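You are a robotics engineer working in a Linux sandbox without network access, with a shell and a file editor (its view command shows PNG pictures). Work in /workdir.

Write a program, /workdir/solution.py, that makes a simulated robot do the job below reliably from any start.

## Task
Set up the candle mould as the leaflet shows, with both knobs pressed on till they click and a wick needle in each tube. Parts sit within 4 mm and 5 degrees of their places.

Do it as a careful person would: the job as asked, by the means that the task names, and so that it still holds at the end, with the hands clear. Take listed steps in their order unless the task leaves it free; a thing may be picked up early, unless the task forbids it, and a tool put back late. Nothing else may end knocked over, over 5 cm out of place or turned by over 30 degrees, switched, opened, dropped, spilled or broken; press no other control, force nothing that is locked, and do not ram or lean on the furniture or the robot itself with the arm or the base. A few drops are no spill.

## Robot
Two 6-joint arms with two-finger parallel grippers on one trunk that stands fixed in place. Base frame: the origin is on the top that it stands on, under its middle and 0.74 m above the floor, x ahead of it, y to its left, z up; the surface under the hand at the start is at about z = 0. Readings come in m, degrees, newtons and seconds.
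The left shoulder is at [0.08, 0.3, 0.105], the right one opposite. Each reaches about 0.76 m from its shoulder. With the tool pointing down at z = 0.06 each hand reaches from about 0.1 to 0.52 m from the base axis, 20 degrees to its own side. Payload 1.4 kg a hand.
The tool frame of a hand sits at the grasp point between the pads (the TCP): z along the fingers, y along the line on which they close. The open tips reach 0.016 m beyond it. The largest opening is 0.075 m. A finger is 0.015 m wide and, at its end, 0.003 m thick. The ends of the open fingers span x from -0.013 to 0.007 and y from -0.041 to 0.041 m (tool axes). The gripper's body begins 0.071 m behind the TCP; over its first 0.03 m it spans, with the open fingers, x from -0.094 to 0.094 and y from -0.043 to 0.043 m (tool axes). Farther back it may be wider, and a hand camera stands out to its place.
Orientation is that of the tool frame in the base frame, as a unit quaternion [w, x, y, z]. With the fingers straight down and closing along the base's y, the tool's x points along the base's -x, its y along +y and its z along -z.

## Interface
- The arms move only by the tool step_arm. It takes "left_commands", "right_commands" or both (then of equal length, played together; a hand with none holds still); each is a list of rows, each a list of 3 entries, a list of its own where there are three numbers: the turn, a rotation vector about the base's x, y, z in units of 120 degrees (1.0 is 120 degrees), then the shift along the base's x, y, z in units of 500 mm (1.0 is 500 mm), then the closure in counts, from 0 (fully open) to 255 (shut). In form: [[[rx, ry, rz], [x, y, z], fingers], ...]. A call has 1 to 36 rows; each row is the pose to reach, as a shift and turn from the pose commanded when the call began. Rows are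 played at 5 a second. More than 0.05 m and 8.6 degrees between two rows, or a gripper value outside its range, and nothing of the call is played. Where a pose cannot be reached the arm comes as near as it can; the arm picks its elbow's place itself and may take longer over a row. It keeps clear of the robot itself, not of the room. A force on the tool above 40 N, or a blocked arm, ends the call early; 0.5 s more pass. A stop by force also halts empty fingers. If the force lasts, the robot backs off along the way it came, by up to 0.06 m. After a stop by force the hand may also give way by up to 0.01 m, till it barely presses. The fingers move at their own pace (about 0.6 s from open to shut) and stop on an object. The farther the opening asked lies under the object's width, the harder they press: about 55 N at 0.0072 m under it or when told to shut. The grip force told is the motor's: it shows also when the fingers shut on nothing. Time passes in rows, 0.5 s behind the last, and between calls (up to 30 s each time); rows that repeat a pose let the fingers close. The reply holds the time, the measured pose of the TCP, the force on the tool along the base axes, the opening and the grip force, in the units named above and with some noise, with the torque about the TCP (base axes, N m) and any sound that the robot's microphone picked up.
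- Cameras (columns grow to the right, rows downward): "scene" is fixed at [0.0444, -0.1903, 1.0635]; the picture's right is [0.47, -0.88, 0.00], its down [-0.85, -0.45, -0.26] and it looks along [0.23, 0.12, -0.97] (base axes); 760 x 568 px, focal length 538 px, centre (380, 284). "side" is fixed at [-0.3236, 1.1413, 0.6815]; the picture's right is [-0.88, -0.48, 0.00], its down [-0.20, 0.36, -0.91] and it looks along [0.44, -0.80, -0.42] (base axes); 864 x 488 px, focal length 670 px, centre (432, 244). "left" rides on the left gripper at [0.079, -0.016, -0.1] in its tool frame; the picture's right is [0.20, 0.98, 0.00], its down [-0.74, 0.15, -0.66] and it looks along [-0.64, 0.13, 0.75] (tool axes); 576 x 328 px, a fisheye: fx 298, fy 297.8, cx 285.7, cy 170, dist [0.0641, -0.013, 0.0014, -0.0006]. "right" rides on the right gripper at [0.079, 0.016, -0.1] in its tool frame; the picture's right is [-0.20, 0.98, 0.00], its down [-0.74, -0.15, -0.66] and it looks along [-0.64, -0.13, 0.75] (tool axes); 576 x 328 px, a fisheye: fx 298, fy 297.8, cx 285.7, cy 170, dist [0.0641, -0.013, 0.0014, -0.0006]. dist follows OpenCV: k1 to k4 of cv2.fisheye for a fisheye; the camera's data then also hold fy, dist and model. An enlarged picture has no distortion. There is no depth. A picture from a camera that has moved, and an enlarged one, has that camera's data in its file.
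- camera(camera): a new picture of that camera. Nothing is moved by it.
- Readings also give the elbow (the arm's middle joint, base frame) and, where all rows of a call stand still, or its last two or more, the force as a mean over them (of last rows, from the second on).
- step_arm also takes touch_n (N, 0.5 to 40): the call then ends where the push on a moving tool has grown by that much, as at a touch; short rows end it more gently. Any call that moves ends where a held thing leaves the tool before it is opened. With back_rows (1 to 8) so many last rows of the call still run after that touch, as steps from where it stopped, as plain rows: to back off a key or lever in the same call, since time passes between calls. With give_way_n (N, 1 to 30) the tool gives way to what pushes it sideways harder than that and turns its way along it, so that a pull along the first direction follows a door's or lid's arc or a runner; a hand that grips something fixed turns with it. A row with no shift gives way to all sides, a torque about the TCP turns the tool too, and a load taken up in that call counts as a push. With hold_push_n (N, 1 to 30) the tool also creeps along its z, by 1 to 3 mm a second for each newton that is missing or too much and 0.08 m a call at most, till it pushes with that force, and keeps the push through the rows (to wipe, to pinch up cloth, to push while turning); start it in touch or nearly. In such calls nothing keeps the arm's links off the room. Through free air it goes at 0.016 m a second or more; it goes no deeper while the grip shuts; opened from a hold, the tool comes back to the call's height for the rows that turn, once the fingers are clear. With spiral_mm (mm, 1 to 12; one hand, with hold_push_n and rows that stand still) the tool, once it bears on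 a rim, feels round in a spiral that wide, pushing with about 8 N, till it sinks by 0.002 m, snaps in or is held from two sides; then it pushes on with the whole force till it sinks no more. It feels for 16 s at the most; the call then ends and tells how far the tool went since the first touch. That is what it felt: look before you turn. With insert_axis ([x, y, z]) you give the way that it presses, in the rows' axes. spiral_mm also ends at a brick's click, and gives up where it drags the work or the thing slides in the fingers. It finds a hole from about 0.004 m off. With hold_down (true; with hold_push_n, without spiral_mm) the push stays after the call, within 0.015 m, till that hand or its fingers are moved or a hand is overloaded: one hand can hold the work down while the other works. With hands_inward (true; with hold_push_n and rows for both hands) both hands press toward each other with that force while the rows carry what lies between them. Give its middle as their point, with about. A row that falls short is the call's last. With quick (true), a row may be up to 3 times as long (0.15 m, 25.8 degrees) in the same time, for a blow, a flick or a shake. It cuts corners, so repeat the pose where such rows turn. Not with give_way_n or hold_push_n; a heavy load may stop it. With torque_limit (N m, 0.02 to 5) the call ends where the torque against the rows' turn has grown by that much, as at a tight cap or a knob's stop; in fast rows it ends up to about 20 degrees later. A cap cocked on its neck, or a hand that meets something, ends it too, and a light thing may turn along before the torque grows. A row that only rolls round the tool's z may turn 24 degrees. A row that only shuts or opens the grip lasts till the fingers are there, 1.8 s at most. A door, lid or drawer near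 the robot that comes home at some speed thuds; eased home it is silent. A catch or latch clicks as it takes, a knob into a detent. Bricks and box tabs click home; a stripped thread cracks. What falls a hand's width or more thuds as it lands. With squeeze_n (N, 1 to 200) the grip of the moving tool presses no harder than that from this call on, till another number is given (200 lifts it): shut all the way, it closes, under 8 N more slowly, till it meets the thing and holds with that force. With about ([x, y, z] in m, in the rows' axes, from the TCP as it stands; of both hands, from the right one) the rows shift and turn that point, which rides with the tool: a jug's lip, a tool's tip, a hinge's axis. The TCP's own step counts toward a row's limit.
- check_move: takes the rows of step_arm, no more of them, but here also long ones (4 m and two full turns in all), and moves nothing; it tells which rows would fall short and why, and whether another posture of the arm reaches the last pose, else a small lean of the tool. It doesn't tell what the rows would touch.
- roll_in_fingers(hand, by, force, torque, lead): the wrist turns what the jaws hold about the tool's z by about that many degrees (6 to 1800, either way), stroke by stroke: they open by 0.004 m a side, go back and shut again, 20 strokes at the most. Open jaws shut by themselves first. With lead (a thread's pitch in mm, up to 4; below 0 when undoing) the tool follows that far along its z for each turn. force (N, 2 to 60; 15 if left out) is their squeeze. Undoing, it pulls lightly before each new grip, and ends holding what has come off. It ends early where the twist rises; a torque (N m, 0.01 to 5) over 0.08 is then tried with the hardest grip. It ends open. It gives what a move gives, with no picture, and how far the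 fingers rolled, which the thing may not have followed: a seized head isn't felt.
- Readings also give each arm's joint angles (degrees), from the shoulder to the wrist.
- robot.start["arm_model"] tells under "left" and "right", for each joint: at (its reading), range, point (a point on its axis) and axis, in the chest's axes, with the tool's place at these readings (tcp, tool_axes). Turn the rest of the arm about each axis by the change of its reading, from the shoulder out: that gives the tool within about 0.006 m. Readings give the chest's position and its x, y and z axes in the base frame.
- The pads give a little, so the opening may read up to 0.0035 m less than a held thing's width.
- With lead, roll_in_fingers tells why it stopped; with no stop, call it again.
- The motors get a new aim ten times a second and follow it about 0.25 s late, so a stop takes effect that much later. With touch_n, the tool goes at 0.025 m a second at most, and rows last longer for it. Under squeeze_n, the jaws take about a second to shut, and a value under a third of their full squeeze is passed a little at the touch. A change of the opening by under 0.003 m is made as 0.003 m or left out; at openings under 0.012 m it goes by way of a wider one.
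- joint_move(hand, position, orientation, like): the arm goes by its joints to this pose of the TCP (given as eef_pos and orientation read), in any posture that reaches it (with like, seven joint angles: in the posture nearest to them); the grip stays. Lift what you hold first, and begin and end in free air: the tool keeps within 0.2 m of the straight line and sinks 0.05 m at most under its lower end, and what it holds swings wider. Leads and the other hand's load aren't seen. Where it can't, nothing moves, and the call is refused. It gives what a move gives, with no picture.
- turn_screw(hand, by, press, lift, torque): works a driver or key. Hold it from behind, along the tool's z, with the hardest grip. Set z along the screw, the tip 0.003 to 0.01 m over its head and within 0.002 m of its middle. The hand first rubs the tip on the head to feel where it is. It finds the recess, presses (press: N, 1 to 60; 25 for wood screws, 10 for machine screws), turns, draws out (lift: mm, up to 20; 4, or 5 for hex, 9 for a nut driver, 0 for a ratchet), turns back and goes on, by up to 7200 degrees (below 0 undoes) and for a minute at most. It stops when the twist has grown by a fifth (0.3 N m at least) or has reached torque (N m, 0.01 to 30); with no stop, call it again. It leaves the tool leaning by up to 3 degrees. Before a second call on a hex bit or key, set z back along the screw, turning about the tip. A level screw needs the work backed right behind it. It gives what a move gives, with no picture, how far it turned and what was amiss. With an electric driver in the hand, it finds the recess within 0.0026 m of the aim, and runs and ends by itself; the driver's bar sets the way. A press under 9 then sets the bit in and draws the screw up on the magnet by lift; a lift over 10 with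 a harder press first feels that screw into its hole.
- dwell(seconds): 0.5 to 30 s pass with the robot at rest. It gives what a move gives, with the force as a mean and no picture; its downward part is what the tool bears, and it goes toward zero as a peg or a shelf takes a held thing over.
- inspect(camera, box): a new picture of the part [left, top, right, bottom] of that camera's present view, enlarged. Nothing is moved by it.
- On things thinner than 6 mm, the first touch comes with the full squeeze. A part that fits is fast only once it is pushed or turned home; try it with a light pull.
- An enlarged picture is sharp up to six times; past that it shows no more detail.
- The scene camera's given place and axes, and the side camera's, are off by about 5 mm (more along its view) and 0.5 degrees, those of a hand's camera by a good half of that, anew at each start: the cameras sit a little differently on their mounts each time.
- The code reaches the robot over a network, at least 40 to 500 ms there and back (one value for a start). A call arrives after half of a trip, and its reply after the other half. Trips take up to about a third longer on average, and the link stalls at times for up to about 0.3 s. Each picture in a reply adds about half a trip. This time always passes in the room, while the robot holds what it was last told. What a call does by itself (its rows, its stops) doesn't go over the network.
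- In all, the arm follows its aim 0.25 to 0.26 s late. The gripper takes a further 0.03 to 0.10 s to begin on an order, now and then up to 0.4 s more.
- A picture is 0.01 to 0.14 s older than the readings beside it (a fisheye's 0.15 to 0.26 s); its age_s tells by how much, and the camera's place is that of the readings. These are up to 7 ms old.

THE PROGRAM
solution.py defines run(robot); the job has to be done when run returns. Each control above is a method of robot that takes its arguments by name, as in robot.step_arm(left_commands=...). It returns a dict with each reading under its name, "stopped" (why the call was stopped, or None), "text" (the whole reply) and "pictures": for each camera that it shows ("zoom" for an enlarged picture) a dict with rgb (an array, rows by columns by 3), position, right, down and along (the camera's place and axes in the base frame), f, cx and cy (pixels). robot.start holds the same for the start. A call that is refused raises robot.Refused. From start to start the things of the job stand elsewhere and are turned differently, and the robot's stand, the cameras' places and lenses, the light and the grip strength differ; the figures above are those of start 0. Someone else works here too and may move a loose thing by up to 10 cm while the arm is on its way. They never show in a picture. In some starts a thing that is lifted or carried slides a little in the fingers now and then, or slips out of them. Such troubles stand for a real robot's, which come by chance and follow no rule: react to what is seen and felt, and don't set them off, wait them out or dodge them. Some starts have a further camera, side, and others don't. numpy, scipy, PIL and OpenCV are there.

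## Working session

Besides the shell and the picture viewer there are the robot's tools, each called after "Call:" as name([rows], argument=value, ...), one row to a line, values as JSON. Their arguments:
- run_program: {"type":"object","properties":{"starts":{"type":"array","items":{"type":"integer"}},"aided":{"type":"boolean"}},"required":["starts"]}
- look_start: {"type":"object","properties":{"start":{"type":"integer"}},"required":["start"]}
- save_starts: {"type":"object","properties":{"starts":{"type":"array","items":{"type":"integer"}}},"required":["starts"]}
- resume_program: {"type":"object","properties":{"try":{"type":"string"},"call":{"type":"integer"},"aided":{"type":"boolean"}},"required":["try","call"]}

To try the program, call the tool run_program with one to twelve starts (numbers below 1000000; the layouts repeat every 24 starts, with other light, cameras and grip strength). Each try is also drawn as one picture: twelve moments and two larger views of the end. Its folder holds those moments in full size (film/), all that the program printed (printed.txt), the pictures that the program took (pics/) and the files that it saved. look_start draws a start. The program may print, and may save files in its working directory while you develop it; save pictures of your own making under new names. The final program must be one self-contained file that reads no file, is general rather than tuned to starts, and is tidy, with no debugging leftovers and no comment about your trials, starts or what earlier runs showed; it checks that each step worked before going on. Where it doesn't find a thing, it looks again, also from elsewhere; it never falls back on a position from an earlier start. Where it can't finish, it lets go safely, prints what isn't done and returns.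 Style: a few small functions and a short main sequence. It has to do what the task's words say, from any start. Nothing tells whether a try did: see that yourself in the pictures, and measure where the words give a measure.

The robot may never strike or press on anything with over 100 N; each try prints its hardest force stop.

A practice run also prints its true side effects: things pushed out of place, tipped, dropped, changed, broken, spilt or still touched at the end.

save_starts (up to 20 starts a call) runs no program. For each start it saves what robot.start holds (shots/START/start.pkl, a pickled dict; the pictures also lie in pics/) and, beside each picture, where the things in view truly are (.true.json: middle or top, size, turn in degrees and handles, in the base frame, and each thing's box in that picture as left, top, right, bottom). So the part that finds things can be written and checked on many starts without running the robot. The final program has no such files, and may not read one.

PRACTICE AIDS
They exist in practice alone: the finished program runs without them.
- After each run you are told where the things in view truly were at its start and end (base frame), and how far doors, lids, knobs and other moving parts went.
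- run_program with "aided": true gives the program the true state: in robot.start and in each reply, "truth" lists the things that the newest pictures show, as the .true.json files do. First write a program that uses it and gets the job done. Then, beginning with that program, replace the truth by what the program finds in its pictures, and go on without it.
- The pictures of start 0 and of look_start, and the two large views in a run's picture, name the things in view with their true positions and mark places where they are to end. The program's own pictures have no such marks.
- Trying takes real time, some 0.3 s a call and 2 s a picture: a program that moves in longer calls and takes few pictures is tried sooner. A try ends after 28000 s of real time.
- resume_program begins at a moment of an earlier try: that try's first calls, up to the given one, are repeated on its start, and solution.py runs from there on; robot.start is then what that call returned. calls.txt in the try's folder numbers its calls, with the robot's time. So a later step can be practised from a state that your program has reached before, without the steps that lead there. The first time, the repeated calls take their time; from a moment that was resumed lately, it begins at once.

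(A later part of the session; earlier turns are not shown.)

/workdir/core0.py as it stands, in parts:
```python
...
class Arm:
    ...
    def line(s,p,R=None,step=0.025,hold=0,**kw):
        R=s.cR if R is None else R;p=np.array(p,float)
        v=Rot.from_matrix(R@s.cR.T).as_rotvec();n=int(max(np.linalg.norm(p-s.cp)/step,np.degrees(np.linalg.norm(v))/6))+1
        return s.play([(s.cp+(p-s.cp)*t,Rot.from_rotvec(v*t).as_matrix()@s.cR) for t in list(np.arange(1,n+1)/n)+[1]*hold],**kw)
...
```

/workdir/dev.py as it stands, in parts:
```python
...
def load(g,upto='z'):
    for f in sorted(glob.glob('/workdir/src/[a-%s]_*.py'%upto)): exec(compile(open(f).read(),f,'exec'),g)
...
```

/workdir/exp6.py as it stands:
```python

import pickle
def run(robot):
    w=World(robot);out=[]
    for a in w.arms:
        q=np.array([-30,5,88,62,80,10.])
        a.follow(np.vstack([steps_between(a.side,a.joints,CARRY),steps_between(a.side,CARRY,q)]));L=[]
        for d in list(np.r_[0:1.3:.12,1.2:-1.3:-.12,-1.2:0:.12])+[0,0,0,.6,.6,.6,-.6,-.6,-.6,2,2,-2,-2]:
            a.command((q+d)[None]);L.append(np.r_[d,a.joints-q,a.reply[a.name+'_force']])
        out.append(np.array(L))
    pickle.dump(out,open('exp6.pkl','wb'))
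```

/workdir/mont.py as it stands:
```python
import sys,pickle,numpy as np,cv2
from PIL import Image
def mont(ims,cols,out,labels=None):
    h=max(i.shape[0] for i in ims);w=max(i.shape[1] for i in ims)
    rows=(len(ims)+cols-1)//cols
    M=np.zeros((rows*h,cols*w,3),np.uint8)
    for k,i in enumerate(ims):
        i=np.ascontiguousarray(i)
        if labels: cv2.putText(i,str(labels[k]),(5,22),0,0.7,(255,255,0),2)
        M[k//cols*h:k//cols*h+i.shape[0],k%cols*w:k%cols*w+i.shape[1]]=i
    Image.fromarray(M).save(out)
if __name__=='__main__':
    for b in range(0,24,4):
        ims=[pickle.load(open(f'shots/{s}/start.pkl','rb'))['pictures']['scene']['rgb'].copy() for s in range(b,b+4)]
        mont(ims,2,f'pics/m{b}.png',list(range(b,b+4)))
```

Call:
run_program(starts=[1,3], aided=true)

```text
start 1: the program crashed; ended at 46 s after 55 calls; force stops 0; side effects: none; picture: runs/012_start1/film.png
truly, at the start (base frame, m): rack plate middle [0.149, -0.117, 0.006], turned 120.0 degrees; slim mould tube middle [0.308, 0.192, 0.067], turned -90.0 degrees; blue wick needle middle [0.346, -0.33, 0.062], turned -90.0 degrees; slim mould tube middle [0.308, 0.128, 0.067], turned -90.0 degrees; blue wick needle middle [0.346, -0.394, 0.062], turned -90.0 degrees; thick mould tube middle [0.216, 0.194, 0.016], turned -18.0 degrees; red wick needle middle [0.183, -0.427, 0.011], turned -107.0 degrees; thick mould tube middle [0.279, 0.075, 0.015], turned -98.0 degrees; red wick needle middle [0.291, -0.531, 0.011], turned 80.0 degrees; black knob middle [0.42, -0.089, 0.015], turned -10.0 degrees; black knob middle [0.382, -0.24, 0.015], turned -151.0 degrees; candle mould leaflet middle [0.588, -0.234, 0.133], turned -80.0 degrees
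truly, at the end (base frame, m): rack plate middle [0.149, -0.117, 0.006], turned 120.0 degrees; slim mould tube middle [0.308, 0.192, 0.067], turned -90.0 degrees; blue wick needle middle [0.346, -0.33, 0.062], turned -90.0 degrees; slim mould tube middle [0.308, 0.128, 0.067], turned -90.0 degrees; blue wick needle middle [0.346, -0.394, 0.062], turned -90.0 degrees; thick mould tube middle [0.216, 0.194, 0.016], turned -18.0 degrees; red wick needle middle [0.183, -0.427, 0.011], turned -107.0 degrees; thick mould tube middle [0.279, 0.075, 0.015], turned -98.0 degrees; red wick needle middle [0.291, -0.531, 0.011], turned 80.0 degrees; black knob middle [0.42, -0.089, 0.015], turned -10.0 degrees; black knob middle [0.382, -0.24, 0.015], turned -151.0 degrees; candle mould leaflet middle [0.588, -0.234, 0.133], turned -80.0 degrees
Traceback (most recent call last):
  File "solution.py", line 1052, in run
    a.command((q+d)[None]);L.append(np.r_[d,a.joints-q,a.reply[a.name+'_force']])
    ~~~~~~~~~^^^^^^^^^^^^^
  File "solution.py", line 881, in command
    self.read(self.robot.step_arm(**options, **{self.name + '_commands': [
              ~~~~~~~~~~~~~~~~~~~^^^^^^^^^^^^^^^^^^^^^^^^^^^^^^^^^^^^^^^^^
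Refused: row 1 steps farther than a row can; nothing moved

start 3: the program crashed; ended at 63 s after 55 calls; force stops 0; side effects: none; picture: runs/012_start3/film.png
truly, at the start (base frame, m): rack plate middle [0.228, 0.1, 0.018], turned -90.0 degrees; slim mould tube middle [0.308, 0.392, 0.067], turned -90.0 degrees; blue wick needle middle [0.346, -0.13, 0.062], turned -90.0 degrees; slim mould tube middle [0.308, 0.328, 0.067], turned -90.0 degrees; blue wick needle middle [0.346, -0.194, 0.062], turned -90.0 degrees; thick mould tube middle [0.335, 0.262, 0.016], turned 90.0 degrees; red wick needle middle [0.299, -0.059, 0.011], turned -110.0 degrees; thick mould tube middle [0.458, 0.2, 0.016], turned -175.0 degrees; red wick needle middle [0.52, -0.204, 0.011], turned -116.0 degrees; black knob middle [0.147, 0.164, 0.015], turned 153.0 degrees; black knob middle [0.463, -0.038, 0.015], turned 3.0 degrees; candle mould leaflet middle [0.633, 0.134, 0.133], turned -90.0 degrees
truly, at the end (base frame, m): rack plate middle [0.228, 0.1, 0.018], turned -90.0 degrees; slim mould tube middle [0.308, 0.392, 0.067], turned -90.0 degrees; blue wick needle middle [0.346, -0.13, 0.062], turned -90.0 degrees; slim mould tube middle [0.308, 0.328, 0.067], turned -90.0 degrees; blue wick needle middle [0.346, -0.194, 0.062], turned -90.0 degrees; thick mould tube middle [0.335, 0.262, 0.016], turned 90.0 degrees; red wick needle middle [0.299, -0.059, 0.011], turned -110.0 degrees; thick mould tube middle [0.458, 0.2, 0.016], turned -175.0 degrees; red wick needle middle [0.52, -0.204, 0.011], turned -116.0 degrees; black knob middle [0.147, 0.164, 0.015], turned 153.0 degrees; black knob middle [0.463, -0.038, 0.015], turned 3.0 degrees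; candle mould leaflet middle [0.633, 0.134, 0.133], turned -90.0 degrees
Traceback (most recent call last):
  File "solution.py", line 1052, in run
    a.command((q+d)[None]);L.append(np.r_[d,a.joints-q,a.reply[a.name+'_force']])
    ~~~~~~~~~^^^^^^^^^^^^^
  File "solution.py", line 881, in command
    self.read(self.robot.step_arm(**options, **{self.name + '_commands': [
              ~~~~~~~~~~~~~~~~~~~^^^^^^^^^^^^^^^^^^^^^^^^^^^^^^^^^^^^^^^^^
Refused: row 1 steps farther than a row can; nothing moved
```

```bash
cd /workdir && cat > t.py <<'E'
from dev import *
im=np.full((1000,1500,3),255,np.uint8);r=0
for f in sorted(glob.glob('runs/012*/exp6.pkl')):
    for L in pickle.load(open(f,'rb')):
        for k in range(6):
            c=np.array([125+250*k,125+250*r]);cv2.line(im,tuple((c+[-110,110]).tolist()),tuple((c+[110,-110]).tolist()),(200,200,200))
            P=(c+np.c_[L[:,0],-L[:,1+k]]*55).astype(np.int32)
            cv2.polylines(im,[P[:-13]],False,(0,0,255),1,cv2.LINE_AA)
            for p in P[:-13]: cv2.circle(im,tuple(p.tolist()),2,(0,0,255),-1)
            for p in P[-13:]: cv2.circle(im,tuple(p.tolist()),3,(255,0,0),1)
        r+=1
Image.fromarray(im).save('pics/t.png')
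E
python t.py
```

```text
(no output)
```

View /workdir/pics/t.png

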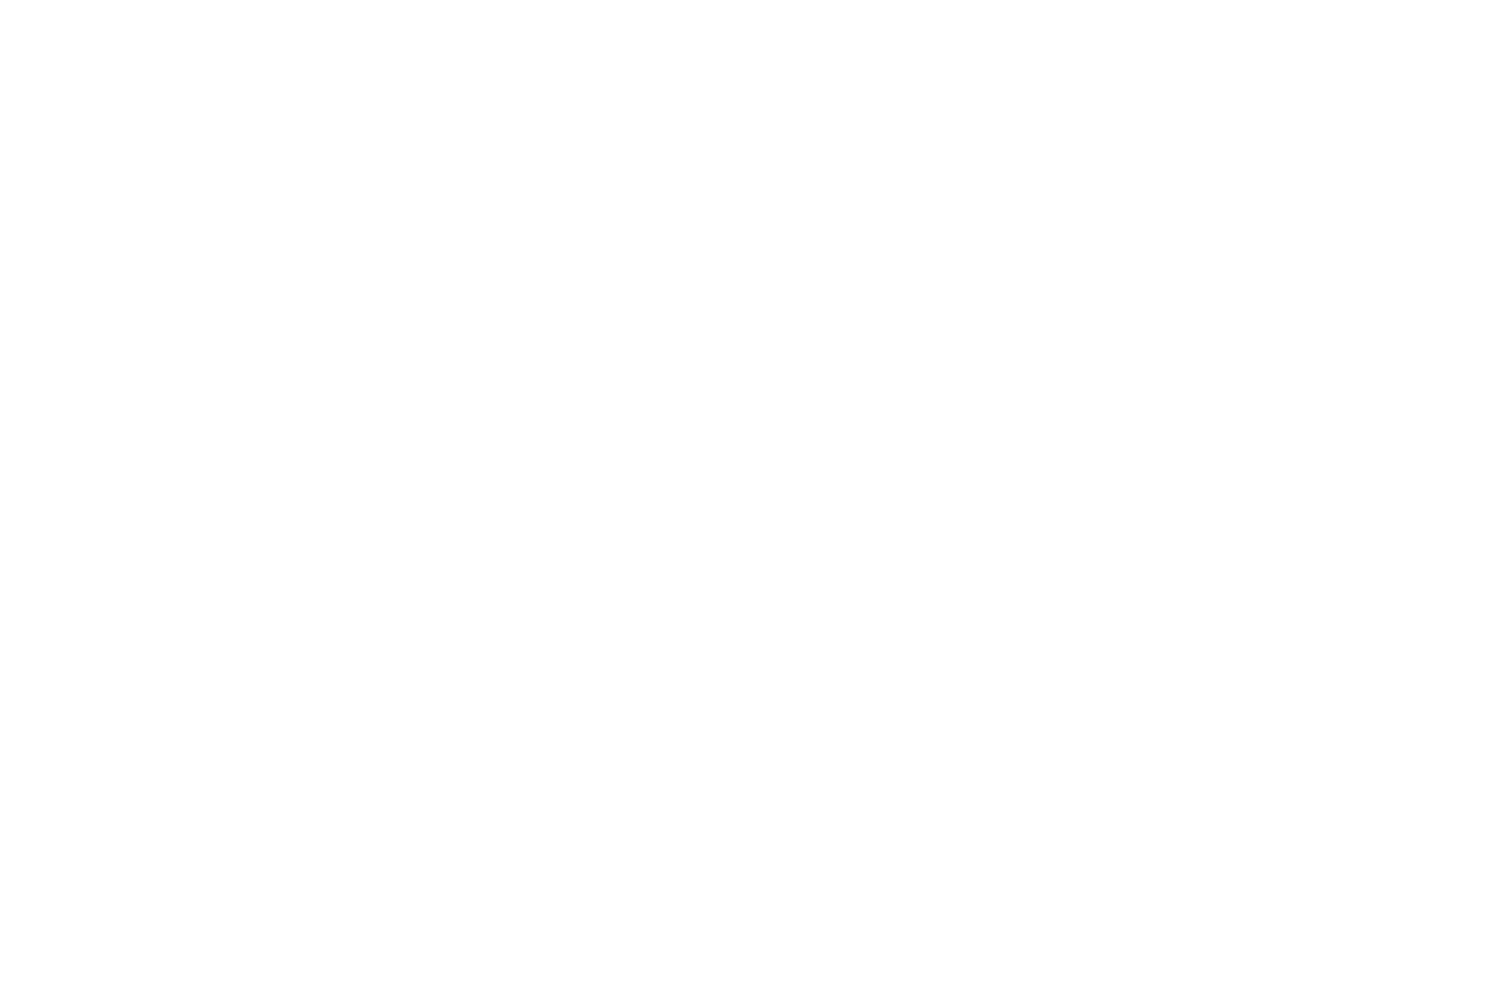

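```bash
cd /workdir && sed -i 's/,2,2,-2,-2\]/,1,1,-1,-1]/' exp6.py && cat src/[a-f]_*.py exp6.py > solution.py && sed -i 's/012/013/; s/\*55/*75/; s/np.uint8);r=0/np.uint8);r=0/' t.py
```

```text
(no output)
```

Call:
run_program(starts=[1,3], aided=true)

```text
start 1: the program ran to its end; ended at 95 s after 112 calls; force stops 0; side effects: none; picture: runs/013_start1/film.png
truly, at the start (base frame, m): rack plate middle [0.149, -0.117, 0.006], turned 120.0 degrees; slim mould tube middle [0.308, 0.192, 0.067], turned -90.0 degrees; blue wick needle middle [0.346, -0.33, 0.062], turned -90.0 degrees; slim mould tube middle [0.308, 0.128, 0.067], turned -90.0 degrees; blue wick needle middle [0.346, -0.394, 0.062], turned -90.0 degrees; thick mould tube middle [0.216, 0.194, 0.016], turned -18.0 degrees; red wick needle middle [0.183, -0.427, 0.011], turned -107.0 degrees; thick mould tube middle [0.279, 0.075, 0.015], turned -98.0 degrees; red wick needle middle [0.291, -0.531, 0.011], turned 80.0 degrees; black knob middle [0.42, -0.089, 0.015], turned -10.0 degrees; black knob middle [0.382, -0.24, 0.015], turned -151.0 degrees; candle mould leaflet middle [0.588, -0.234, 0.133], turned -80.0 degrees
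truly, at the end (base frame, m): rack plate middle [0.149, -0.117, 0.006], turned 120.0 degrees; slim mould tube middle [0.308, 0.192, 0.067], turned -90.0 degrees; blue wick needle middle [0.346, -0.33, 0.062], turned -90.0 degrees; slim mould tube middle [0.308, 0.128, 0.067], turned -90.0 degrees; blue wick needle middle [0.346, -0.394, 0.062], turned -90.0 degrees; thick mould tube middle [0.216, 0.194, 0.016], turned -18.0 degrees; red wick needle middle [0.183, -0.427, 0.011], turned -107.0 degrees; thick mould tube middle [0.279, 0.075, 0.015], turned -98.0 degrees; red wick needle middle [0.291, -0.531, 0.011], turned 80.0 degrees; black knob middle [0.42, -0.089, 0.015], turned -10.0 degrees; black knob middle [0.382, -0.24, 0.015], turned -151.0 degrees; candle mould leaflet middle [0.588, -0.234, 0.133], turned -80.0 degrees

start 3: the program ran to its end; ended at 130 s after 112 calls; force stops 0; side effects: none; picture: runs/013_start3/film.png
truly, at the start (base frame, m): rack plate middle [0.228, 0.1, 0.018], turned -90.0 degrees; slim mould tube middle [0.308, 0.392, 0.067], turned -90.0 degrees; blue wick needle middle [0.346, -0.13, 0.062], turned -90.0 degrees; slim mould tube middle [0.308, 0.328, 0.067], turned -90.0 degrees; blue wick needle middle [0.346, -0.194, 0.062], turned -90.0 degrees; thick mould tube middle [0.335, 0.262, 0.016], turned 90.0 degrees; red wick needle middle [0.299, -0.059, 0.011], turned -110.0 degrees; thick mould tube middle [0.458, 0.2, 0.016], turned -175.0 degrees; red wick needle middle [0.52, -0.204, 0.011], turned -116.0 degrees; black knob middle [0.147, 0.164, 0.015], turned 153.0 degrees; black knob middle [0.463, -0.038, 0.015], turned 3.0 degrees; candle mould leaflet middle [0.633, 0.134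, 0.133], turned -90.0 degrees
truly, at the end (base frame, m): rack plate middle [0.228, 0.1, 0.018], turned -90.0 degrees; slim mould tube middle [0.308, 0.392, 0.067], turned -90.0 degrees; blue wick needle middle [0.346, -0.13, 0.062], turned -90.0 degrees; slim mould tube middle [0.308, 0.328, 0.067], turned -90.0 degrees; blue wick needle middle [0.346, -0.194, 0.062], turned -90.0 degrees; thick mould tube middle [0.335, 0.262, 0.016], turned 90.0 degrees; red wick needle middle [0.299, -0.059, 0.011], turned -110.0 degrees; thick mould tube middle [0.458, 0.2, 0.016], turned -175.0 degrees; red wick needle middle [0.52, -0.204, 0.011], turned -116.0 degrees; black knob middle [0.147, 0.164, 0.015], turned 153.0 degrees; black knob middle [0.463, -0.038, 0.015], turned 3.0 degrees; candle mould leaflet middle [0.633, 0.134, 0.133], turned -90.0 degrees
```

```bash
cd /workdir && python t.py
```

```text
(no output)
```

View /workdir/pics/t.png

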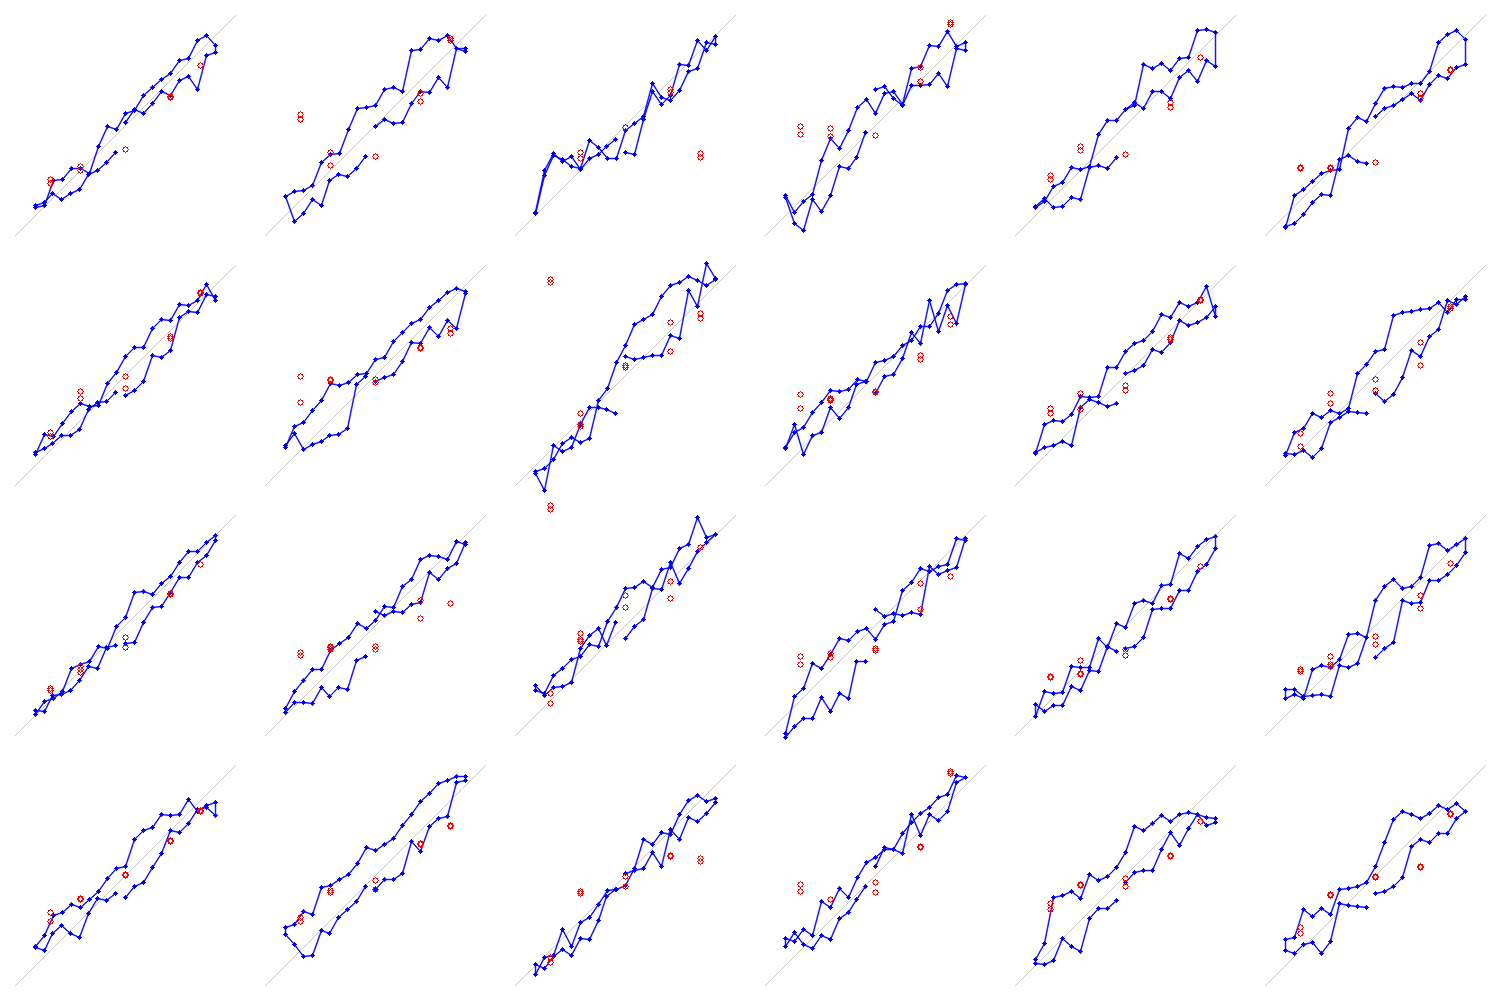

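```bash
cd /workdir && ls && wc -l src/*.py hooks.py && cat mk.sh
```

```text
ba.py
ba2.py
calib.pkl
calib2.pkl
cam3.pkl
core0.py
dev.py
exp1.py
exp2.py
exp3.py
exp4.py
exp5.py
exp6.py
fr.py
hooks.py
kin0.py
km.py
km2.py
km3.py
mk.sh
mont.py
pics
runs
shots
solution.py
src
src_v0
start0
t.py
t2.py
tp.py
track.pkl
truth.py
ts.py
  282 src/a_geometry.py
  184 src/b_vision.py
  140 src/c_kinematics.py
  195 src/d_search.py
  117 src/e_arm.py
  125 src/f_world.py
   90 src/g_plan.py
  200 src/h_job.py
   95 hooks.py
 1428 total
#!/bin/bash
cd /workdir; cat src/[a-z]_*.py > solution.py; [ "$1" = final ] || cat hooks.py >> solution.py; python -c "import ast;ast.parse(open('solution.py').read())" && wc -l solution.py
```

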